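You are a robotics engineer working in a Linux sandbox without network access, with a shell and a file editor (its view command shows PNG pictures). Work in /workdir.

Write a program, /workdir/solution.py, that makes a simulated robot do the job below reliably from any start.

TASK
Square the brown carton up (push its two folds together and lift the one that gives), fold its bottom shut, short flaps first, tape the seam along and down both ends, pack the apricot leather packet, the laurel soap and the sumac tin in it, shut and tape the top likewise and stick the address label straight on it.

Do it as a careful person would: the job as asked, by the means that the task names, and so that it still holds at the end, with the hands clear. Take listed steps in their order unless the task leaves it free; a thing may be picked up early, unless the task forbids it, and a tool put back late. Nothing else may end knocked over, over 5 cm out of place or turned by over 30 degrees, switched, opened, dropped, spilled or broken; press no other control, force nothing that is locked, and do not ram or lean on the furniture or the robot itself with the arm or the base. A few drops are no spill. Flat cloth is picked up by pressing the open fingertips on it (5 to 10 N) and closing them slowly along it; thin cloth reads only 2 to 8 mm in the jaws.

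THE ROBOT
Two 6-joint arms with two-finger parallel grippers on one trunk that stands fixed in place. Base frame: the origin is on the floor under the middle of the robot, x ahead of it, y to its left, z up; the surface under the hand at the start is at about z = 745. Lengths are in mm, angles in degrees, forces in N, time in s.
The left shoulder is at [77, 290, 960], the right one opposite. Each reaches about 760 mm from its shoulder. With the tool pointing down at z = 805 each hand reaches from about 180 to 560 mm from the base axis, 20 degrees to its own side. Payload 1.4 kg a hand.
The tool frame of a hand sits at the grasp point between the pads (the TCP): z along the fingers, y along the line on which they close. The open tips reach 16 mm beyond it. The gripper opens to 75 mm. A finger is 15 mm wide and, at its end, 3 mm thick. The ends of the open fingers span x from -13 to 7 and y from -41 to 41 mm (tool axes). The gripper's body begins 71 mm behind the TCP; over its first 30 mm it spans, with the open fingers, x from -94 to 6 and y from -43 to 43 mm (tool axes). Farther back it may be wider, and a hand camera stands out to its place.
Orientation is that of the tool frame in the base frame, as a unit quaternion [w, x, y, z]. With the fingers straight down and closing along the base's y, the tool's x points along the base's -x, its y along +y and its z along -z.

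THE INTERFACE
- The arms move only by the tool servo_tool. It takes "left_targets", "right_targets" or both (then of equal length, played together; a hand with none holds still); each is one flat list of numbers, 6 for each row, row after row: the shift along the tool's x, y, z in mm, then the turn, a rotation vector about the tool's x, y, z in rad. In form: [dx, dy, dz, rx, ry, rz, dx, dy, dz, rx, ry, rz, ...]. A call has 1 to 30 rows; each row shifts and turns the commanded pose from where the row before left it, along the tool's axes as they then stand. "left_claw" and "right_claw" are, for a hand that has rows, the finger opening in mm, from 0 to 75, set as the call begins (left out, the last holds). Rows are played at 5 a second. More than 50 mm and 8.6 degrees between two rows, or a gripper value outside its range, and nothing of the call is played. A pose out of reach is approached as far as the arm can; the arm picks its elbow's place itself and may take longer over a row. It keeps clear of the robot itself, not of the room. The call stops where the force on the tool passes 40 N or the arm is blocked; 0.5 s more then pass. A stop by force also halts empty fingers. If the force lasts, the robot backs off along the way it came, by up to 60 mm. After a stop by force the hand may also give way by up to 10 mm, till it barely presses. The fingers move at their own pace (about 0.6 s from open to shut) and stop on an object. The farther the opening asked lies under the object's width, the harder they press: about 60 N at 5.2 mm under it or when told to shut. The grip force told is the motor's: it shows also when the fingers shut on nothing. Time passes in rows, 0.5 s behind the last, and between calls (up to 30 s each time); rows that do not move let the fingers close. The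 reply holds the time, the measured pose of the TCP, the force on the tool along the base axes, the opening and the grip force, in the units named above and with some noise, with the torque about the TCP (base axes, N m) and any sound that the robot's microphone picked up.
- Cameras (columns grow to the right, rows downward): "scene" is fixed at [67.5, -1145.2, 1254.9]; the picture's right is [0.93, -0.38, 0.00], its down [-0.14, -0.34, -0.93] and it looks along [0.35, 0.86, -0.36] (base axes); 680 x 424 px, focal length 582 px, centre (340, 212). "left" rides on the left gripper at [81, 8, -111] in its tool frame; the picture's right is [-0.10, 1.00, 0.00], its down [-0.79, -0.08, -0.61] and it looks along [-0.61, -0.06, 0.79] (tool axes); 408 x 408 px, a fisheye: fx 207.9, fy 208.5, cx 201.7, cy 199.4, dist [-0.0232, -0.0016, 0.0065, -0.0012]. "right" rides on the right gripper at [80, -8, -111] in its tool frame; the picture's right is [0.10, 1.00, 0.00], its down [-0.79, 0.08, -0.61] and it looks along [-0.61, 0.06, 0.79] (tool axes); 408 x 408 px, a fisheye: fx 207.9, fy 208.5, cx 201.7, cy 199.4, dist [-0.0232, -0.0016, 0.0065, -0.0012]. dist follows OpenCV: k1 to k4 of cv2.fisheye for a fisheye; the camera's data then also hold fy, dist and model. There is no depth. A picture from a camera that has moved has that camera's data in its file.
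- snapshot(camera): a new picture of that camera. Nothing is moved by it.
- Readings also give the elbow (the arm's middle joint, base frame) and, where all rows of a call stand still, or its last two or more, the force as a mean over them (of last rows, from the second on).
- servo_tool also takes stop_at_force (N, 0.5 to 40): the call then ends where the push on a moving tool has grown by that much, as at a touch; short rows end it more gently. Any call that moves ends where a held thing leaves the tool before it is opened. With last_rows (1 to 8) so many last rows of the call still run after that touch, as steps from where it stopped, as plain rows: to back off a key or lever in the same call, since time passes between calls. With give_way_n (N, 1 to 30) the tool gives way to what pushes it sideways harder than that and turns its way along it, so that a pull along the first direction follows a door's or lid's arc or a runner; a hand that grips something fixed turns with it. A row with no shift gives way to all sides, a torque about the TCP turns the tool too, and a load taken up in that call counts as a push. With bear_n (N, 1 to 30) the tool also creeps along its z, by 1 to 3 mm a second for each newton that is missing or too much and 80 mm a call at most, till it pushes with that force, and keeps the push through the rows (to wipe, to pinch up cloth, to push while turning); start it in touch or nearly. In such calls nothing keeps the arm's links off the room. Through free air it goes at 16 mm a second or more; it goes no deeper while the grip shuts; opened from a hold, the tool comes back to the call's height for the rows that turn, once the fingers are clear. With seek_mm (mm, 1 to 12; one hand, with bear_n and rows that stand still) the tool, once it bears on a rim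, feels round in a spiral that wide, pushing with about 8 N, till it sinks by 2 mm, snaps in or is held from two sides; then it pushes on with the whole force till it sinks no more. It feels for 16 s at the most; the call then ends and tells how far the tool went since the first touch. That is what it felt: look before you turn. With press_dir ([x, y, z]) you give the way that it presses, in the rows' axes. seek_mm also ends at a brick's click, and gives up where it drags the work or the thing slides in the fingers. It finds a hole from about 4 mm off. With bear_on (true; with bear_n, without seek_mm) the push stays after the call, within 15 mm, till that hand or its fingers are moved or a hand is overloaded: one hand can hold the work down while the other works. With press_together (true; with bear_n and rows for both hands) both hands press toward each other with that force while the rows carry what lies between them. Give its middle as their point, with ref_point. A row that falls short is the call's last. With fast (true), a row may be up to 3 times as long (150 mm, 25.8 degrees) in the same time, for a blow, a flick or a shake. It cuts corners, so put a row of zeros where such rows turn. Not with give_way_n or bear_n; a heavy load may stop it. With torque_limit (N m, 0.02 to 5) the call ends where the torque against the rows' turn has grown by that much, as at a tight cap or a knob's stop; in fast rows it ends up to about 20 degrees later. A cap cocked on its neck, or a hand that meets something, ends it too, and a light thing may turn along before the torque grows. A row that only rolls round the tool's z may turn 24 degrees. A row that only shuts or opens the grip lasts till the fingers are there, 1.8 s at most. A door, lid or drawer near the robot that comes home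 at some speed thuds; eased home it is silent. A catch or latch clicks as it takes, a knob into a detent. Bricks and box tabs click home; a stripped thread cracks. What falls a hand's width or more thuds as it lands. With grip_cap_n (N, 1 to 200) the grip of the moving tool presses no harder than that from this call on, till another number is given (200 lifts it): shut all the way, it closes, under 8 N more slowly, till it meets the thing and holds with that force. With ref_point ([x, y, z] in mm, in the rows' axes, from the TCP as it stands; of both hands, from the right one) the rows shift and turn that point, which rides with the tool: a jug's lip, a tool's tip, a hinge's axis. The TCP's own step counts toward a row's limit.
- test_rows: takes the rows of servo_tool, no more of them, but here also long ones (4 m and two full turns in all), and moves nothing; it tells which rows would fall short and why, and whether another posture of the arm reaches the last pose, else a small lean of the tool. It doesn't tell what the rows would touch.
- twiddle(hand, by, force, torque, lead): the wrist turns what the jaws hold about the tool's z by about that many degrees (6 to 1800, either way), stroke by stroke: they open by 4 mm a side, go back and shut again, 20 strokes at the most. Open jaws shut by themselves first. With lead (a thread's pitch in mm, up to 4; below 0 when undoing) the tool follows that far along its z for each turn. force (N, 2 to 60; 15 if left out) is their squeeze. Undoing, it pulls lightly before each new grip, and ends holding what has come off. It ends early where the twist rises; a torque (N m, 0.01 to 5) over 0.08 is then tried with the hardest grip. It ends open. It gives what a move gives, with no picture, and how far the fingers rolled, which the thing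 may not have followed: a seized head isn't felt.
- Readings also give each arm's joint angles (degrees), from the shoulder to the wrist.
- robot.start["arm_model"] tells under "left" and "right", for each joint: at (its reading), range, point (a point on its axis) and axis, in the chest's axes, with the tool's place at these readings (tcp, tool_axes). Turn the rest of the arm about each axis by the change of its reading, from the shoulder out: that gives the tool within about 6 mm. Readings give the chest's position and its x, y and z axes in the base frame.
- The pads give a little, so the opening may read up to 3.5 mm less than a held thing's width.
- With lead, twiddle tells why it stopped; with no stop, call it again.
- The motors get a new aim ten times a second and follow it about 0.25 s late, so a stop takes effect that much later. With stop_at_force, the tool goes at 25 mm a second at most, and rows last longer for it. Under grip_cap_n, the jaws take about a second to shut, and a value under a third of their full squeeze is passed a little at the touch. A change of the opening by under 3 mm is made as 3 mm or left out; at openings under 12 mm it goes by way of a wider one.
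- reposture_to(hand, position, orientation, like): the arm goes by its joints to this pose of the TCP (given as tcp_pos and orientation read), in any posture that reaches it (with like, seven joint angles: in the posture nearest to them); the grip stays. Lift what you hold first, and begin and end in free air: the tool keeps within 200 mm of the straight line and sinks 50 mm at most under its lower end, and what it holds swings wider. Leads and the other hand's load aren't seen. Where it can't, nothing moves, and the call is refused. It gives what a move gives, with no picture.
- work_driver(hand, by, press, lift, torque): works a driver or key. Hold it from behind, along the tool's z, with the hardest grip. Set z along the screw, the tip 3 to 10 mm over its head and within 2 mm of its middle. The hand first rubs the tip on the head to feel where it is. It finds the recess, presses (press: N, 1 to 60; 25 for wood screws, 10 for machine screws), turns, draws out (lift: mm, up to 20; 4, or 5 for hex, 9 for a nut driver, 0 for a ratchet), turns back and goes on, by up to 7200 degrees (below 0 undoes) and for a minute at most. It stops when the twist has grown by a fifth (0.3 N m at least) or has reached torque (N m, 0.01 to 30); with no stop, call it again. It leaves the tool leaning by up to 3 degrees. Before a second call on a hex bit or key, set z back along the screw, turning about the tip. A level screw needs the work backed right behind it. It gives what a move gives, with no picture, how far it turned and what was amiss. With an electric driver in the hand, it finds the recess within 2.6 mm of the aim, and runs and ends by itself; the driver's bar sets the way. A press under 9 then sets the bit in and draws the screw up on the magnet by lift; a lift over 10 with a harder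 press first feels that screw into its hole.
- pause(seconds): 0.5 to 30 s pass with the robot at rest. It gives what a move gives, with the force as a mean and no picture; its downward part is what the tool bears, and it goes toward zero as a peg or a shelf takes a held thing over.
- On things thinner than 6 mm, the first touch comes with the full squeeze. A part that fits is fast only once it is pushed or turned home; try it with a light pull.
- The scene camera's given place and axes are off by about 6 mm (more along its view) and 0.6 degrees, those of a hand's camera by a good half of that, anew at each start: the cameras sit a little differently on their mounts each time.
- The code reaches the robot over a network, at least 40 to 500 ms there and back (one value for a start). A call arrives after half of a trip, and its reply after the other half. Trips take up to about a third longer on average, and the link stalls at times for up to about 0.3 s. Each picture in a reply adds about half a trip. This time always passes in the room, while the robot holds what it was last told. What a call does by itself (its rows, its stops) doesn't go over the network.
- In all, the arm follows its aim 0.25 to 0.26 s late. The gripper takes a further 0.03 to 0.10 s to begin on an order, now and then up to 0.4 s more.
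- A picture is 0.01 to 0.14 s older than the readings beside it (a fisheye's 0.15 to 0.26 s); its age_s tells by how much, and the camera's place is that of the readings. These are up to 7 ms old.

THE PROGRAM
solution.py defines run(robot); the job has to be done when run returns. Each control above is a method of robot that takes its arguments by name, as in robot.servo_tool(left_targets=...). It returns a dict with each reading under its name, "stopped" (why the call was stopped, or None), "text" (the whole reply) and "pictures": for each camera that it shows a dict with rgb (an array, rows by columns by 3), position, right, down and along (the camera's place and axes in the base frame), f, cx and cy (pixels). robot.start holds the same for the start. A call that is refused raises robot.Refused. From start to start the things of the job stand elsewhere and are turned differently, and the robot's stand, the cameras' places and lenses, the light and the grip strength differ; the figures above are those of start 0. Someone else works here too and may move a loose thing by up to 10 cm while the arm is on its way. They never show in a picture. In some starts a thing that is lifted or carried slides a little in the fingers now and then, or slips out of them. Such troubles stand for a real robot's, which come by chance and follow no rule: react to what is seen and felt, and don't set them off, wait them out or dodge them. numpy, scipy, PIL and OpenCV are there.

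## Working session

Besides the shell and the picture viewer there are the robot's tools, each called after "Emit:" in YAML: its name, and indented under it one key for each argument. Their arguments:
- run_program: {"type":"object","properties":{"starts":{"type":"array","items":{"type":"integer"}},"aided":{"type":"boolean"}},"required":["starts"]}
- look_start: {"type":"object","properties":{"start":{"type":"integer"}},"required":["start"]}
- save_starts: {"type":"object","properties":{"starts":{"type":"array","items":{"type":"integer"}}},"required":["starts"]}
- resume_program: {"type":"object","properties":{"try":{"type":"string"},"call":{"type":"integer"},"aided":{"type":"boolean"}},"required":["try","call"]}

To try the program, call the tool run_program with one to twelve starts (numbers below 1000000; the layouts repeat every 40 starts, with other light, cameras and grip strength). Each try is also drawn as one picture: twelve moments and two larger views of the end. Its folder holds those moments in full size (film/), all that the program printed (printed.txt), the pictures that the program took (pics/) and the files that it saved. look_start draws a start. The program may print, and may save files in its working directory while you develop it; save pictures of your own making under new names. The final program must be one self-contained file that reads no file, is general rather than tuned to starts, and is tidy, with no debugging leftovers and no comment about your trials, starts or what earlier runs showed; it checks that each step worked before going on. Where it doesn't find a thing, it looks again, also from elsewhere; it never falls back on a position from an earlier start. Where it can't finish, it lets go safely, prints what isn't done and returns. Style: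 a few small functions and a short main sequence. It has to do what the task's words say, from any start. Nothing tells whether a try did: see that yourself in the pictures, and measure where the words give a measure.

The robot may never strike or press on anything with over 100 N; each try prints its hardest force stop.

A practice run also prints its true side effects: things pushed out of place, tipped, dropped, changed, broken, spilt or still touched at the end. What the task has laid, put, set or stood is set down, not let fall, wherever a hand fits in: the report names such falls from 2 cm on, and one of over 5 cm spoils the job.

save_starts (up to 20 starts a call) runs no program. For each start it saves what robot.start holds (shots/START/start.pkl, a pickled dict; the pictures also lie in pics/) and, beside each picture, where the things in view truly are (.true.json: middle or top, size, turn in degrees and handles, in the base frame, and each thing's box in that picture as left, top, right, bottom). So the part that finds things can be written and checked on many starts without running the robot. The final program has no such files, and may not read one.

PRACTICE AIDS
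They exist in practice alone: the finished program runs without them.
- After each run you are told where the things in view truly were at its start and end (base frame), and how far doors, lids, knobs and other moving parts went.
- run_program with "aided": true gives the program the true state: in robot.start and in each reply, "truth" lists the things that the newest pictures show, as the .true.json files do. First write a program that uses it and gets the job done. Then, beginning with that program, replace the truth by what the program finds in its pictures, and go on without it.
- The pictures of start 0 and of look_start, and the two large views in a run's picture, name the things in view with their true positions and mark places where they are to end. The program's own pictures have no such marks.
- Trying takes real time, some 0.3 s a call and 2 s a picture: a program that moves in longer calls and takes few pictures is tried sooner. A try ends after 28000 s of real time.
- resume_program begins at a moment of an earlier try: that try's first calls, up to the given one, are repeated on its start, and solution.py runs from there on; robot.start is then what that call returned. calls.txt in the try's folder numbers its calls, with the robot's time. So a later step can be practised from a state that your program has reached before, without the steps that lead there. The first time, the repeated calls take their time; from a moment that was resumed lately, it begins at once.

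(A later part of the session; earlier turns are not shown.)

```bash
cd /workdir; cat src/b_survey.py; cat dev/devkit.py; cat dev/e25.py; cat dev/go.sh; cat dev/dry.py
```

```text
SURVEY = [[0, 9, 99, 72, 90, 0], [2, 33, 68, 78, 90, 80], [10, 23, 91, 58, 125, 32], [20, -3, 117, 14, 105, 11],
          [38, 22, 88, 58, 97, 38], [36, 14, 96, 52, 80, -55], [10, 22, 84, 73, 90, -95], [14, 3, 119, 46, 52, -12]]


def survey(bot):
    """Looks over the table from several postures and calibrates the arms on these views."""
    views = []
    for k in range(len(SURVEY)):
        bot.swing(left=SURVEY[k - 4], right=SURVEY[k], hold=2)
        views += [bot.look(side) for side in SIDES]
    agreeing = calibrate(list(bot.arm.values()), views)
    return views, agreeing

# ---- development only
import pickle, os, time
np.set_printoptions(precision=1, suppress=True, linewidth=200)
class Spy:
    """counts calls, logs replies"""
    def __init__(s, robot): s.r = robot; s.start = robot.start; s.n = 0; s.log = []; s.Refused = getattr(robot, 'Refused', Exception)
    def __getattr__(s, name):
        def call(**a):
            r = getattr(s.r, name)(**a); s.n += 1; s.last = r
            s.log.append((s.n, name, {k: v for k, v in r.items() if k != 'pictures'}))
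            if r.get('stopped') or 'out of reach' in r['text']: print('  call', s.n, 'STOP', r['stopped'] or [l for l in r['text'].split('\n') if 'reach' in l])
            for l in r['text'].split('\n'):
                if 'sound' in l or 'heard' in l or 'microphone' in l: print('  call', s.n, l)
            return r
        return call
VIEWS = []
_look = Robot.look
def _spy_look(self, name):
    v = _look(self, name); v.n = self.robot.n; v.name = name; v.truth = self.robot.last.get('truth'); v.hands = {s: a.true() for s, a in self.arm.items()}
    VIEWS.append(v); return v
Robot.look = _spy_look
_send = Robot.send
def _spy_send(self, steps, options):
    ok = _send(self, steps, options); self.robot.log[-1][2]['sent'] = {s: a.sent for s, a in self.arm.items()}
    return ok
Robot.send = _spy_send
def view_dict(v):
    d = dict(v.__dict__); d['arm'] = v.arm.side if v.arm else None; return d
def dump(g):
    pickle.dump(dict(views=[view_dict(v) for v in VIEWS], log=g.robot.log, arms={s: a.__dict__ for s, a in g.arm.items()}), open('log.pkl', 'wb'))
def checkpoint(g, name, **state):
    pickle.dump(dict(n=g.robot.n, arms={s: dict(a.__dict__) for s, a in g.arm.items()}, state=state), open(f'ck_{name}.pkl', 'wb'))
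    print('checkpoint', name, 'at call', g.robot.n)
def restore(robot, path):
    d = pickle.load(open(path, 'rb')); g = Robot.__new__(Robot); g.robot = Spy(robot); g.robot.n = d['n']; g.reply = robot.start; g.arm = {}
    for s in SIDES:
        g.arm[s] = Arm.__new__(Arm); g.arm[s].push = np.zeros(3); g.arm[s].sense = np.zeros(6); g.arm[s].carry(); g.arm[s].__dict__.update(d['arms'][s])
        if 'aim' not in d['arms'][s]: g.arm[s].aim = g.arm[s].aim_for(g.arm[s].row())
    return g, d['state']
def tell(g, tag=''):
    out = [tag]
    for s, a in g.arm.items():
        out.append(f"{s[0]} {a.true()[:3,3].round()} e{(a.true()[:3,3]-a.goal[:3,3]).round()} a{gap(a.true(),a.goal)[1]:.0f} F{a.force.round()} w{a.width:.0f}")
    print(g.robot.n, *out)
SHORT = {'back bottom flap': 'Bb', 'front bottom flap': 'Fb', 'left bottom flap': 'Lb', 'right bottom flap': 'Rb', 'back top flap': 'Bt', 'front top flap': 'Ft', 'left top flap': 'Lt', 'right top flap': 'Rt', 'left wall': 'L', 'right wall': 'R', 'back wall': 'B'}
KNOWN = {}
def carton_truth(g, tag=''):
    out = []
    for t in g.robot.last.get('truth') or []:
        KNOWN[t['name']] = t
        n = t['name'].replace('brown carton', '').strip()
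        if n in SHORT: out.append(f"{SHORT[n]}{t['now']:.0f}")
        elif n == '': out.append(f"C{np.array(t['centre']).astype(int)}y{t['yaw']:.0f}t{t.get('tilt')}")
    print('   ', tag, *sorted(out))
def snap(g, tag='', cams=('scene',)):
    for c in cams: v = g.look(c); v.tag = tag
    tell(g, tag); carton_truth(g)
def tip(p, R, x=-1.0, y=0.0):
    return pose(np.asarray(p, float) - R @ [x, y, 16], R)
def tip_at(g, s, x=-1.0, y=0.0): return at(g.arm[s].true(), [x, y, 16])

def aim(g, side, eye, target, up=(1, 0, 0), off=22):
    """tool pose whose camera is at eye and has the target 'off' degrees above the picture's centre"""
    z = unit(np.subtract(target, eye)); R = axes(z, -np.asarray(up, float)) @ ry(37.6 - off)
    return pose(np.asarray(eye, float) - R @ [81, 8 if side == 'left' else -8, -111], R)
def felt(a):
    F, p, d = a.chain(a.links() + a.offset)
    t = a.strain() - np.cross(d, at(F, a.centre) - p) @ (a.weight * UP) / 1000
    w = a.GIVE / a.DRAG
    return np.linalg.lstsq(np.cross(d, at(F, a.contact) - p) / 1000 * w[:, None], t * w, rcond=None)[0]
def tell(g, tag=''):
    out = [tag]
    for s, a in g.arm.items():
        if s in QUIET: continue
        out.append(f"{s[0]} {at(a.true(), a.contact).round()} e{(at(a.true(), a.contact)-at(a.goal, a.contact)).round()} a{gap(a.true(),a.goal)[1]:.0f} P{felt(a)} w{a.width:.0f}")
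    print(g.robot.n, *out)
QUIET = set()
def carton_truth(g, tag='', seen={}):
    out = []
    for t in g.robot.last.get('truth') or []:
        KNOWN[t['name']] = t
        n = t['name'].replace('brown carton', '').strip()
        if n in SHORT: k, s = SHORT[n], f"{t['now']:.0f}"
        elif n == '' or 'tray' not in n and n != 'inside': k, s = n[-5:] or 'C', f"{np.array(t['centre']).astype(int)}y{t['yaw']:.0f}t{t.get('tilt')}"
        else: continue
        if seen.get(k) != s.replace('-0', '0'): out.append(k + s)
        seen[k] = s.replace('-0', '0')
    if out: print('   ', tag, *sorted(out))
def flap_grip(M, side, phi, skew, depth=35, along=0, sx=1):
    """hand on the bottom flap of the long wall at w = side*77, bent outward by phi"""
    f = np.array([0, -np.cos(np.radians(phi)), side * np.sin(np.radians(phi))]); u = np.array([sx, 0., 0])
    z = -f * np.cos(np.radians(skew)) - u * np.sin(np.radians(skew))
    return M @ tip(np.array([along, -55.5, side * 76.8]) + depth * f, axes(z, u))
def back(T, d): return T @ pose([0, 0, -d])
def run(robot):
    g, st = restore(robot, '/workdir/runs/035_start14/ck_free.pkl'); r, l = g.arm['right'], g.arm['left']
    try:
        M0 = pose([490, -145, 744 + 78.6], rz(-87.3))
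        K = pose([440, -90, 744], rz(14))
        M1 = K @ pose([0, 0, 131], np.array([[1., 0, 0], [0, 0, 1], [0, -1, 0]]))
        FG = lambda M, phi: flap_grip(M, 1, phi, 25, 38, 0, -1)
        G = FG(M0, 29)
        g.move(right=shifted(r.goal, [-30, -50, 30])); g.swing(left=back(G, 70), right=pose([300, -380, 960], DOWN), left_claw=50)
        g.move(left=G, speed=60); g.grip('left', 0, 6, grip_cap_n=30); snap(g, 'grip')
        l.carry(0.8, at(inv(G), M0[:3, 3]))
        way = []
        for s in np.linspace(0, 1, 9):
            M = blend(M0, M1, s); low = np.abs(M[2, :3]) @ [114, 131, 79]
            M[2, 3] = 744 + low + 30
            way.append(FG(M, 29 + 4 * s))
        g.move(left=way, speed=100, spin=25, hold=3); snap(g, 'over')
        g.move(left=FG(M1, 31), speed=30); l.carry(); g.move(left=FG(M1, 29), left_push=[0, 0, -1], hold=2); snap(g, 'down')
        checkpoint(g, 'stood', K=K, M=M1)
        H = K @ pose([0, -10, 131 + 52])
        def F(s, a, t, rad=52, off=7.6):
            a = np.radians(a); d = np.array([np.sin(a) * s, 0, np.cos(a)]); n = np.array([-np.cos(a) * s, 0, np.sin(a)])
            return H @ tip(np.array([-110 * s, 0, 0]) + rad * d + off * n, ry(-t) @ DOWN), -H[:3, :3] @ n
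        def P(s, a, f): p = f * F(s, a, 0)[1]; return dict(right_push=p, left_push=[-p[0], -p[1], -1])
        for s, t0, t1 in ((1, 20, 25), (-1, 42, 20)):
            A = F(s, -22, t0)[0]
            if s > 0: g.swing(right=shifted(A, [0, 0, 50]), right_claw=0); g.move(right=A)
            else: g.move(right=[F(1, 60, 25, 48, 70)[0], shifted(F(s, 40, t0)[0], [0, 0, 60]), shifted(A, [0, 0, 45]), A])
            snap(g, 'at')
            for angles, f in (((0, 15, 30), 2), ((45, 60, 75, 90), 3.5), ((105, 120, 135, 140), 5)):
                g.move(left=l.goal, right=[F(s, a, t0 + (t1 - t0) * a / 135)[0] for a in angles], speed=70, **P(s, min(angles[-1], 135), f)); snap(g, angles[-1])
            g.robot.pause(seconds=3)
            g.move(left=l.goal, right=[F(s, a, t1)[0] for a in (110, 80, 60)], speed=70, **P(s, 0, 0)); snap(g, 'free')
        checkpoint(g, 'short', K=K, M=M1)
    finally: dump(g)
#!/bin/bash
# go.sh exp.py start : build + dry run
cd /workdir; rm -f v/a.png; dev/mk.sh $1; python3 dev/dry.py ${2:-14} > /tmp/dry.txt 2>&1; grep -E "DRY" /tmp/dry.txt | cut -c1-160 | head -${3:-14}; grep -A40 Traceback /tmp/dry.txt | grep -v '\^\^' | tail -9 | cut -c1-200; echo built
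"""Dry run: kinematic stand-in for the robot, to catch unreachable poses."""
import sys,pickle,json,numpy as np,os
from scipy.spatial.transform import Rotation as Rot
ns={}; exec(compile(open('/workdir/solution.py').read(),'solution','exec'),ns)
ns['calibrate']=lambda a,v:9999
class Fake:
    def __init__(s,st):
        s.start=pickle.load(open(f'/workdir/shots/{st%40}/start.pkl','rb')); s.r=dict(s.start); s.w=dict(left=75,right=75); s.n=0
        s.K={h:ns['Arm'](s.start,h) for h in ('left','right')}
        s.T={h:s.K[h].told for h in s.K}; s.q={h:s.K[h].zero.copy() for h in s.K}
    def balls(s,h):
        F,p,d=s.K[h].chain(s.q[h]); w=s.w[h]/2
        L=[('cam',(81,8 if h=='left' else -8,-111),23),('stalk',(35,0,-118),10),('cyl',(-44,0,-130),30),('cyl',(-44,0,-100),32),('j5',(-44,0,-166),33)]
        L+=[('body',(x,y,-72),24) for x in (-18,-45,-73) for y in (-21,21)]+[('fing',(-1,k*w,10),6) for k in (-1,1)]+[('fing',(-15,k*(w+4),-22),16) for k in (-1,1)]+[('fing',(-30,k*(w+8),-48),20) for k in (-1,1)]
        B=[(n,ns['at'](F,c),r) for n,c,r in L]+[('j5m',p[4]+d[4]*10,36),('j4',p[3],38)]
        B+=[('fore',c,34) for c in np.linspace(p[2],p[3],6)]+[('upper',c,42) for c in np.linspace(p[1],p[2],6)]
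        return B
    def servo_tool(s,**a):
        r=dict(s.r,pictures={},text=''); s.n+=1; said=set()
        def say(key,*t):
            if key not in said: said.add(key); print('DRY: call',s.n,key,*t)
        for h in s.K: s.w[h]=a.get(h+'_claw',s.w[h]); r[h+'_grip_width']=s.w[h]
        rows={h:np.reshape(a[h+'_targets'],(-1,6)) for h in s.K if h+'_targets' in a}
        for i in range(len(next(iter(rows.values())))):
            for h in rows:
                row=rows[h][i]
                assert np.linalg.norm(row[:3])<50 and np.linalg.norm(row[3:])<np.radians(8.6),row
                s.T[h]=s.T[h]@ns['pose'](row[:3],Rot.from_rotvec(row[3:]).as_matrix())
                s.q[h],e=s.K[h].ik(s.T[h],s.q[h])
                if e>6: say('short '+h,s.T[h][:3,3],s.q[h],round(e))
            B={h:s.balls(h) for h in s.K}
            for h in rows:
                for n,c,rad in B[h]:
                    if n not in ('upper','fore') and np.hypot(max(c[0]-165,0),max(c[2]-885,0))<rad: say('body '+h+' '+n,c.round(),s.T[h][:3,3].round())
                    if n!='fing' and c[2]-rad<735: say('table '+h+' '+n,c.round())
            g=min((np.linalg.norm(c-c2)-r1-r2,n,n2) for n,c,r1 in B['left'] for n2,c2,r2 in B['right'])
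            if g[0]<12: say('arms '+g[1]+'-'+g[2],round(g[0]),s.T['left'][:3,3].round(),s.T['right'][:3,3].round())
        for h in s.K:
            x,y,z,w=Rot.from_matrix(s.T[h][:3,:3]).as_quat()
            r[h+'_tcp_pos']=s.T[h][:3,3].copy(); r[h+'_orientation']=[w,x,y,z]; r[h+'_joint angles']=np.insert(s.q[h],2,0)
        s.r=r; return r
    def snapshot(s,camera): return dict(pictures={camera:s.start['pictures'][camera]},text='',stopped=None,truth=[])
    def pause(s,seconds): return s.r
ns['KNOWN'].update({k:dict(centre=[478,-118,756],now=0) for k in ('brown carton back wall','brown carton left wall')})
for c in ('scene','left','right'):
    for t in json.load(open(f'/workdir/shots/{int(sys.argv[1])%40}/pics/000_{c}.true.json'))['things']: ns['KNOWN'][t['name']]=t
f=Fake(int(sys.argv[1]))
_r=ns['restore']
def restore(robot,path):
    g,st=_r(robot,path)
    for h,a in g.arm.items(): f.T[h]=a.sent;f.q[h]=a.motors;f.w[h]=a.width;f.n=g.robot.n
    return g,st
ns['restore']=restore
os.chdir('/tmp'); ns['run'](f)
```

```bash
cd /workdir; ls runs/041_start14 runs/041_start14/film runs/041_start14/pics | head -60; cat runs/041_start14/printed.txt | head -30; tail -30 runs/041_start14/calls.txt | cut -c1-200; cat dev/util.py
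```

```text
runs/041_start14:
calls.txt
ck_short.pkl
ck_stood.pkl
film
film.png
log.pkl
pics
printed.txt
solution.py

runs/041_start14/film:
00_169s.png
01_169s.png
02_182s.png
03_192s.png
04_200s.png
05_203s.png
06_207s.png
07_214s.png
08_221s.png
09_223s.png
10_232s.png
11_232s.png

runs/041_start14/pics:
126_scene.json
126_scene.png
132_scene.json
132_scene.png
135_scene.json
135_scene.png
138_scene.json
138_scene.png
141_scene.json
141_scene.png
143_scene.json
143_scene.png
145_scene.json
145_scene.png
147_scene.json
147_scene.png
150_scene.json
150_scene.png
152_scene.json
152_scene.png
154_scene.json
154_scene.png
156_scene.json
156_scene.png
158_scene.json
158_scene.png
161_scene.json
161_scene.png
101 grip l [ 388. -143.  926.] e[-0. -1.  1.] a0 P[-0.2  0.4 -0.3] w0 r [ 299. -380.  960.] e[-1.  0.  0.] a0 P[ 0.1  0.1 -0.1] w0
      soap[ 360 -362  766]y-90t0 B117 Bb-23 Bt0 C[ 470 -130  747]y-67t0 Fb0 Ft0 L63 Lb0 Lt0 R63 Rb-0 acket[402 390 760]y-170t0 c tin[ 460 -366  763]y-94t0 label[427 255 825]y-170t0
104 over l [ 409.    8. 1012.] e[ 1. -2.  8.] a2 P[-0.5  0.6 -0.6] w0 r [ 299. -380.  960.] e[-1.  0.  0.] a0 P[ 0.1  0.  -0.3] w0
     e gun[ 416 -493  779]y-4t0
107 down l [405.  11. 971.] e[-2.  3. -5.] a1 P[-0.2  0.1 -0. ] w0 r [ 299. -380.  960.] e[-1.  0.  0.] a0 P[ 0.1  0.  -0.3] w0
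     eeder[433 222 787]y-170t0
checkpoint stood at call 107
110 at l [405.  11. 971.] e[-3.  3. -5.] a1 P[-0.2  0.1 -0. ] w0 r [ 301. -133.  988.] e[-2.  2.  1.] a0 P[ 0.2 -0.5  0.3] w0
112 30 l [398.   9. 968.] e[-10.   2.  -8.] a3 P[-0.6 -0.1  0.3] w0 r [ 356. -120.  990.] e[8. 4. 0.] a2 P[-0.  -0.2  0.5] w0
114 90 l [402.  11. 969.] e[-6.  4. -7.] a2 P[ 0.8 -0.6 -0.4] w0 r [ 369. -119.  937.] e[-10.  -4. -12.] a3 P[ 0.1 -0.1  0.5] w0
116 140 l [422.  17. 975.] e[14. 10. -1.] a4 P[ 0.3 -0.   0.5] w0 r [ 334. -133.  888.] e[-32. -14. -18.] a9 P[ 0.   0.1 -0.6] w0
119 free l [406.  12. 969.] e[-2.  5. -7.] a2 P[-0.5 -0.   0.6] w0 r [ 367. -117.  974.] e[-1.  1.  1.] a0 P[ 0.6  0.  -1. ] w0
121 at l [406.  12. 969.] e[-2.  4. -7.] a2 P[-0.6 -0.   0.6] w0 r [562. -68. 980.] e[-2.  1. -4.] a1 P[ 0.4  0.  -0.1] w0
     Rt-0
123 30 l [413.  14. 971.] e[ 5.  7. -6.] a2 P[ 0.5 -0.5 -0.4] w0 r [507. -83. 976.] e[-13.  -3. -12.] a4 P[ 0.4  0.  -0.6] w0
125 90 l [407.  12. 969.] e[-1.  5. -7.] a2 P[-0.2 -0.4  0. ] w0 r [481. -90. 931.] e[-10.  -3. -17.] a4 P[ 0.6  0.1 -0.9] w0
127 140 l [387.   6. 963.] e[-21.  -1. -13.] a5 P[-0.4 -0.1 -0. ] w0 r [522. -80. 898.] e[17.  4. -8.] a3 P[ 0.2 -0.  -0.3] w0
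130 free l [402.  12. 966.] e[ -6.   4. -10.] a3 P[ 0.4 -0.2  0.3] w0 r [503. -86. 969.] e[ 0. -1. -5.] a1 P[-0.6  0.1  1.8] w0
checkpoint short at call 130
101 182.4 s snapshot
102 189.5 s servo_tool
103 191.8 s servo_tool
104 192.2 s snapshot
105 194.3 s servo_tool
106 195.8 s servo_tool
107 196.2 s snapshot
108 198.7 s servo_tool
109 200.0 s servo_tool
110 200.3 s snapshot
111 202.3 s servo_tool
112 202.7 s snapshot
113 204.6 s servo_tool
114 205.0 s snapshot
115 207.0 s servo_tool
116 207.3 s snapshot
117 211.5 s pause
118 213.6 s servo_tool
119 213.9 s snapshot
120 217.8 s servo_tool
121 218.3 s snapshot
122 220.2 s servo_tool
123 220.6 s snapshot
124 222.6 s servo_tool
125 223.0 s snapshot
126 224.9 s servo_tool
127 225.3 s snapshot
128 229.3 s pause
129 231.5 s servo_tool
130 231.9 s snapshot
import sys,json,glob,os
for _f in sorted(glob.glob('/workdir/src/[a-y]_*.py')): exec(compile(open(_f).read(),_f,'exec'))
import pickle
np.set_printoptions(precision=1, suppress=True, linewidth=200)
def start(st): return pickle.load(open(f'/workdir/shots/{st%40}/start.pkl','rb'))
def truth(st):
    T={}
    for c in ('scene','left','right'):
        for t in json.load(open(f'/workdir/shots/{st%40}/pics/000_{c}.true.json'))['things']: T[t['name']]=t
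    return T
def line(im,v,A,B,f=1,col=(0,255,0)):
    uv=(v.pixels(np.linspace(A,B,20))+.5)*f-.5
    cv2.polylines(im,[np.round(np.clip(uv,-5000,5000)*16).astype(np.int32)],False,col,1,cv2.LINE_AA,4)
def big(v,f): return cv2.resize(v.rgb[:,:,::-1],None,fx=f,fy=f,interpolation=cv2.INTER_CUBIC if f>=1 else cv2.INTER_AREA)
def grid(ims,n):
    h=max(i.shape[0] for i in ims); w=max(i.shape[1] for i in ims)
    ims=[cv2.copyMakeBorder(i,0,h-i.shape[0],0,w-i.shape[1],0) for i in ims]
    while len(ims)%n: ims.append(ims[0]*0)
    return np.vstack([np.hstack(ims[i:i+n]) for i in range(0,len(ims),n)])
def lastrun(k=-1): return sorted(glob.glob('/workdir/runs/*_start*'),key=lambda s:(int(s.split('/')[-1].split('_')[0]),os.path.getmtime(s)))[k]
def load(d=None):
    d=d or lastrun()
    if not d.startswith('/'): d=glob.glob('/workdir/runs/'+d+'*')[0]
    L=pickle.load(open(d+'/log.pkl','rb'));arms={}
    for s in SIDES: arms[s]=Arm.__new__(Arm);arms[s].__dict__.update(L['arms'][s])
    V=[]
    for x in L['views']:
        v=View.__new__(View);v.__dict__.update(x);v.arm=arms.get(x['arm']);V.append(v)
    return V,arms,L['log']
def label(im,t):
    im=np.ascontiguousarray(im);cv2.putText(im,str(t),(4,16),0,.55,(0,0,0),3);cv2.putText(im,str(t),(4,16),0,.55,(0,255,255),1);return im
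def ortho(v,B,x0,x1,y0,y1,z,res=.5,step=20):
    X,Y=np.meshgrid(np.arange(x0,x1,res),np.arange(y1,y0,-res))
    im=cv2.remap(np.ascontiguousarray(v.rgb[:,:,::-1]),v.pixels(at(B,np.dstack([X,Y,X*0+z]))).astype(np.float32),None,cv2.INTER_CUBIC)
    for x in range(int(np.ceil(x0/step))*step,x1,step):
        for y in range(int(np.ceil(y0/step))*step,y1,step): cv2.circle(im,(int((x-x0)/res),int((y1-y)/res)),2 if x%100==0 and y%100==0 else 1,(255,255,0),-1)
        cv2.putText(im,str(x),(int((x-x0)/res)-10,10),0,.35,(255,255,255))
    for y in range(int(np.ceil(y0/step))*step,y1,step): cv2.putText(im,str(y),(0,int((y1-y)/res)+4),0,.35,(255,255,255))
    return im
def save(im,n='a'): cv2.imwrite(f'/workdir/v/{n}.png',im)
def sheet(d=None,n=4,crop=(100,60,560,424),f=.8,sel=None,name='a'):
    V,_,_=load(d);ims=[]
    for v in (V if sel is None else V[sel]):
        if v.arm is None: im=v.rgb[crop[1]:crop[3],crop[0]:crop[2],::-1]
        else: im=v.rgb[:crop[3]-crop[1],:,::-1]
        ims.append(label(cv2.resize(im,None,fx=f,fy=f,interpolation=cv2.INTER_AREA if f<1 else cv2.INTER_CUBIC),f"{v.n} {getattr(v,'tag','')}"))
    save(grid(ims,n),name)
def mosaic(V,x0,x1,y0,y1,z,res=1.,step=50):
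    X,Y=np.meshgrid(np.arange(x0,x1,res),np.arange(y1,y0,-res)); st=[]
    for v in V:
        if v.arm is None: continue
        uv=v.pixels(np.dstack([X,Y,X*0+z])).astype(np.float32)
        im=cv2.remap(v.rgb,uv,None,cv2.INTER_CUBIC).astype(np.float32); im[cv2.remap(v.clear(),uv,None,cv2.INTER_NEAREST)==0]=np.nan; st.append(im)
    import warnings; warnings.simplefilter('ignore')
    im=np.nan_to_num(np.nanmedian(np.array(st),0)).astype(np.uint8)[:,:,::-1].copy()
    for x in range(int(np.ceil(x0/step))*step,x1,step):
        for y in range(int(np.ceil(y0/step))*step,y1,step): cv2.circle(im,(int((x-x0)/res),int((y1-y)/res)),1,(255,255,0),-1)
        cv2.putText(im,str(x),(int((x-x0)/res)-10,10),0,.35,(255,255,255))
    for y in range(int(np.ceil(y0/step))*step,y1,step): cv2.putText(im,str(y),(0,int((y1-y)/res)+4),0,.35,(255,255,255))
    return im
```

```bash
cd /workdir; for f in e15 e17 e19 e20 e23; do echo "== $f"; cat dev/$f.py; done
```

```text
== e15
def run(robot):
    g, st = restore(robot, '/workdir/runs/023_start14/ck_survey.pkl')
    H = ('scene', 'right')
    try:
        C = np.array([476, -32, 741.])
        P = lambda u, v, z: C + [v, -u, z]
        RP = rz(-25) @ ry(-25) @ DOWN
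        RR = rz(15) @ ry(-48) @ rz(-90) @ DOWN
        k = -np.sign(RR[2, 1]); W = 28
        low = lambda u, v, z, w=W, R=RR: tip(P(u, v, z), R, -1, k * (w / 2 + 1.5))
        g.swing(left=tip(P(70, 5, 80), RP), right=low(125, -143, 60), left_claw=50, right_claw=W)
        g.move(left=tip(P(70, 5, 25), RP), right=low(125, -143, 15))
        g.move(left=tip(P(70, 5, 12), RP), right=low(125, -143, 0), speed=30); tell(g)
        g.move(left=tip(P(70, 5, 12), RP), right=low(125, -143, 0), left_push=[0, 0, -20], right_push=[0, 0, -2], hold=2)
        z0 = tip_at(g, 'right', -1, k * (W / 2 + 1.5))[2] - 741; print('z0', z0)
        g.move(right=low(125, -142, z0 + 2), right_push=[0, 0, 0], speed=20); tell(g)
        g.move(right=low(125, -126, z0 + 2), speed=20)
        g.move(right=low(125, -123, z0 + 7), right_push=[6, 0, 0], speed=10); snap(g, 'in', H)
        g.move(right=low(125, -123, z0 + 12, 4), right_claw=0, right_push=[4, 0, 2], speed=15, hold=3); snap(g, 'pinch', H)
        checkpoint(g, 'pinch', C=C, z0=z0)
        for a in (15, 25, 35, 45, 60):
            r = np.radians(a); R = rz(15) @ ry(-min(48, 90 - a)) @ rz(-90) @ DOWN
            g.move(right=low(125, -55.5 - 68 * np.cos(r), z0 + 6 + 68 * np.sin(r), 4, R), right_push=[5 * np.sin(r), 0, 5 * np.cos(r)], speed=15); snap(g, a, H[:1])
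        checkpoint(g, 'bent', C=C, z0=z0)
        g.move(right=nudged(g.arm['right'].goal, [0, 0, 0, 0, 0, -30]), right_push=[0, 0, 0], right_claw=10, speed=30, hold=3); snap(g, 'free', H)
    finally: dump(g)
== e17
def run(robot):
    g, st = restore(robot, '/workdir/runs/031_start14/ck_bent.pkl'); C = st['C'] + [2, 0, 0]; z0 = st['z0']
    H = ('scene', 'right')
    try:
        P = lambda u, v, z: C + [v, -u, z]
        RR = rz(5) @ ry(-46) @ rz(-90) @ DOWN
        r = np.radians(44)
        G = lambda d, u=125: tip(P(u, -55.5 - d * np.cos(r), z0 + 9 + d * np.sin(r)), RR)
        g.move(right=G(68), right_push=[0, 0, 0], speed=20); tell(g)
        g.grip('right', 14); g.move(right=G(40), speed=30); g.grip('right', 0); snap(g, 'deep', H)
        RL = rx(-25) @ ry(-10) @ DOWN
        g.move(left=shifted(g.arm['left'].goal, [0, 0, 30]), left_push=[0, 0, 0], left_claw=0)
        g.move(left=tip(P(-104, -40, 40), RL)); g.move(left=tip(P(-104, -40, 9), RL), speed=40); g.move(left=tip(P(-104, -40, 9), RL), left_push=[0, 0, -6]); tell(g)
        checkpoint(g, 'deep', C=C, z0=z0)
        for th in (15, 30, 50):
            a = np.radians(th)
            g.move(right=shifted(G(40), [0, 150 * (1 - np.cos(a)), 150 * np.sin(a) - 5]), right_push=[0, 2 * np.sin(a), 2 * np.cos(a)], speed=30); snap(g, th, H[:1])
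        checkpoint(g, 'open50', C=C, z0=z0)
        g.move(right=shifted(G(40), [0, 7, 45]), right_push=[0, 0, 0], speed=40); snap(g, 'back', H[:1])
        g.grip('right', 30); g.move(right=nudged(g.arm['right'].goal, [0, 0, 0, 0, 0, -50]), speed=50, hold=3); snap(g, 'free', H[:1])
        checkpoint(g, 'free', C=C, z0=z0)
    finally: dump(g)
== e19
def run(robot):
    g, st = restore(robot, '/workdir/runs/033_start14/ck_free.pkl')
    try:
        B = pose([487, -28, 744], rz(-88.3))   # x = u, y = v
        A = B[:3, :3] @ rz(90)
        RL = lambda a, t=10: A @ rx(-a) @ ry(-t) @ DOWN
        L = lambda u, z, a: tip(at(B, [u, 0, z]), RL(a))
        def Rr(th, lean, du=0):
            c, s = np.cos(np.radians(th)), np.sin(np.radians(th)); R = RL(lean, 15)
            return pose(at(B, [110 + 150 * c + 3.6 * s + du, 5, 3.6 + 150 * s + 2]) - R @ [-1, 4.5, -2], R)
        g.move(left=shifted(g.arm['left'].goal, [0, 0, 30]), left_push=[0, 0, 0], right=shifted(Rr(7, 10, 12), [0, 0, 80]), right_claw=0)
        g.move(left=L(-124, 25, 5), right=shifted(Rr(7, 10, 12), [0, 0, 25]))
        g.move(left=L(-124, 0, 5), right=Rr(7, 10, 12), speed=30)
        g.move(left=L(-114, 1, 5), right=Rr(7, 10), speed=20); tell(g)
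        def F(h, v): return A @ [0, h, -v]
        for th, f, ll, lr in ((9, 7, 5, 10), (20, 9, 5, 12), (40, 7, 5, 18), (65, 5.3, 15, 28), (92, 4.7, 35, 38)):
            psi = np.arctan2(150 * np.sin(np.radians(th)), 220 + 150 * np.cos(np.radians(th)))
            du = 130 * (1 - np.cos(np.radians(th))) if th > 30 else 0
            g.move(left=L(-114 + du, 1 if th < 30 else 4, ll), right=Rr(th, lr, du), left_push=F(-f * np.cos(psi), f * np.sin(-psi) * 0), right_push=F(f * np.cos(psi), f * np.sin(psi)), speed=40); snap(g, th)
        g.move(left=L(-114 + du, 4, 35), right=Rr(96, 40, du), left_push=F(0, 0), right_push=F(3.5, 8), speed=10); tell(g)
        g.move(left=[L(-200 + du, 100, 35), tip([380, 250, 940], DOWN)]); snap(g, 'alone')
        for th, h, v in ((110, 1.8, 8), (130, 1, 7), (148, 0, 6)):
            g.move(right=Rr(th, 40, du), right_push=F(h, v), speed=40); snap(g, th)
        g.move(right=[Rr(t, 40, du) for t in (130, 110, 90)], right_push=F(0, 0), speed=60)
        g.move(right=shifted(Rr(90, 30, du + 30), [0, 0, 30]), hold=5); snap(g, 'free')
        g.robot.pause(seconds=20); snap(g, 'later')
        checkpoint(g, 'free', B=B)
    finally: dump(g)
== e20
def run(robot):
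    g, st = restore(robot, '/workdir/runs/023_start14/ck_survey.pkl')
    try:
        G = pose([432, -490, 745], rz(-5.3)); r = g.arm['right']
        g.swing(left=pose([330, 200, 950], DOWN), right=pose([400, -480, 900], DOWN), right_claw=75)
        for p in ((-25, -45, 190), (-70, -95, 170)):
            g.move(right=G @ aim(g, 'right', p, [60, -45, 50], off=20), hold=3); snap(g, p, ('right',))
        grip = tip([-85, -27.5, 12], ry(-35) @ DOWN)
        g.move(right=G @ shifted(grip, [0, 0, 60]), right_claw=45); g.move(right=G @ grip, speed=50, hold=2); snap(g, 'on', ('right',))
        g.grip('right', 0, 6); snap(g, 'grip', ('right',))
        held = inv(r.true()) @ G; print(held)
        r.carry(3.5, at(held, [-10, -10, 30]), at(held, [99, -56, 33]))
        g.move(right=shifted(G @ grip, [0, 0, 120]), speed=60, hold=4); snap(g, 'up', ('right', 'scene')); print('strain', r.strain() * 100, 'err', (r.links() + r.offset - r.q) * 10)
        for t in g.robot.last['truth']:
            if 'gun' in t['name']: print(t)
        checkpoint(g, 'up', G=G, held=held)
        U = lambda p, a: pose(p, ry(a) @ rx(90)) @ pose([-99, 56, -33]) @ inv(held)
        g.move(right=U([500, -200, 850], 60), hold=4); print('strain', r.strain() * 100, 'err', (r.links() + r.offset - r.q) * 10, r.q)
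        for eye in ((450, -60, 900), (380, -90, 860), (540, -70, 950)):
            try: g.swing(left=aim(g, 'left', np.add(eye, [-40, 60, 0]), [495, -200, 880], up=(0, 0, 1), off=15), hold=3); snap(g, eye, ('left',))
            except Trouble as e: print('DRY', e)
        snap(g, 'upright'); checkpoint(g, 'upright', G=G, held=held)
    finally: dump(g)
== e23
def flap_grip(M, side, phi, skew, depth=35, along=0):
    """hand on the bottom flap of the long wall at w = side*77, bent outward by phi"""
    f = np.array([0, -np.cos(np.radians(phi)), side * np.sin(np.radians(phi))]); u = np.array([1., 0, 0])
    z = -f * np.cos(np.radians(skew)) - u * np.sin(np.radians(skew))
    return M @ tip(np.array([along, -55.5, side * 76.8]) + depth * f, axes(z, u))
def back(T, d): return T @ pose([0, 0, -d])
def run(robot):
    g, st = restore(robot, '/workdir/runs/035_start14/ck_free.pkl'); r, l = g.arm['right'], g.arm['left']
    try:
        M0 = pose([490, -145, 744 + 78.6], rz(-87.3))
        K = pose([440, -90, 744], rz(14))
        M1 = K @ pose([0, 0, 131], np.array([[-1., 0, 0], [0, 0, -1], [0, -1, 0]]))
        G = flap_grip(M0, 1, 29, 25)
        g.move(right=shifted(r.goal, [-30, 0, 50])); g.swing(right=back(G, 70), right_claw=50, hold=2); snap(g, 'pre', ('scene', 'right'))
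        g.move(right=G, speed=60); g.grip('right', 0, 6, grip_cap_n=30); snap(g, 'grip', ('right',))
        r.carry(1.0, at(inv(G), M0[:3, 3]))
        way = []
        for s in np.linspace(0, 1, 9):
            M = blend(M0, M1, s); low = np.abs(M[2, :3]) @ [114, 131, 79]
            M[2, 3] = 744 + low + 30
            way.append(flap_grip(M, 1, 29 + 8 * s, 25))
        g.move(right=way[:5], speed=100, spin=25); snap(g, 'mid')
        g.move(right=way[5:], speed=100, spin=25, hold=3); snap(g, 'over')
        g.move(right=flap_grip(M1, 1, 36, 25), speed=30); r.carry(); g.move(right=flap_grip(M1, 1, 29, 25), hold=2); snap(g, 'down', ('scene', 'left'))
        checkpoint(g, 'stood', K=K, M=M1)
    finally: dump(g)
```

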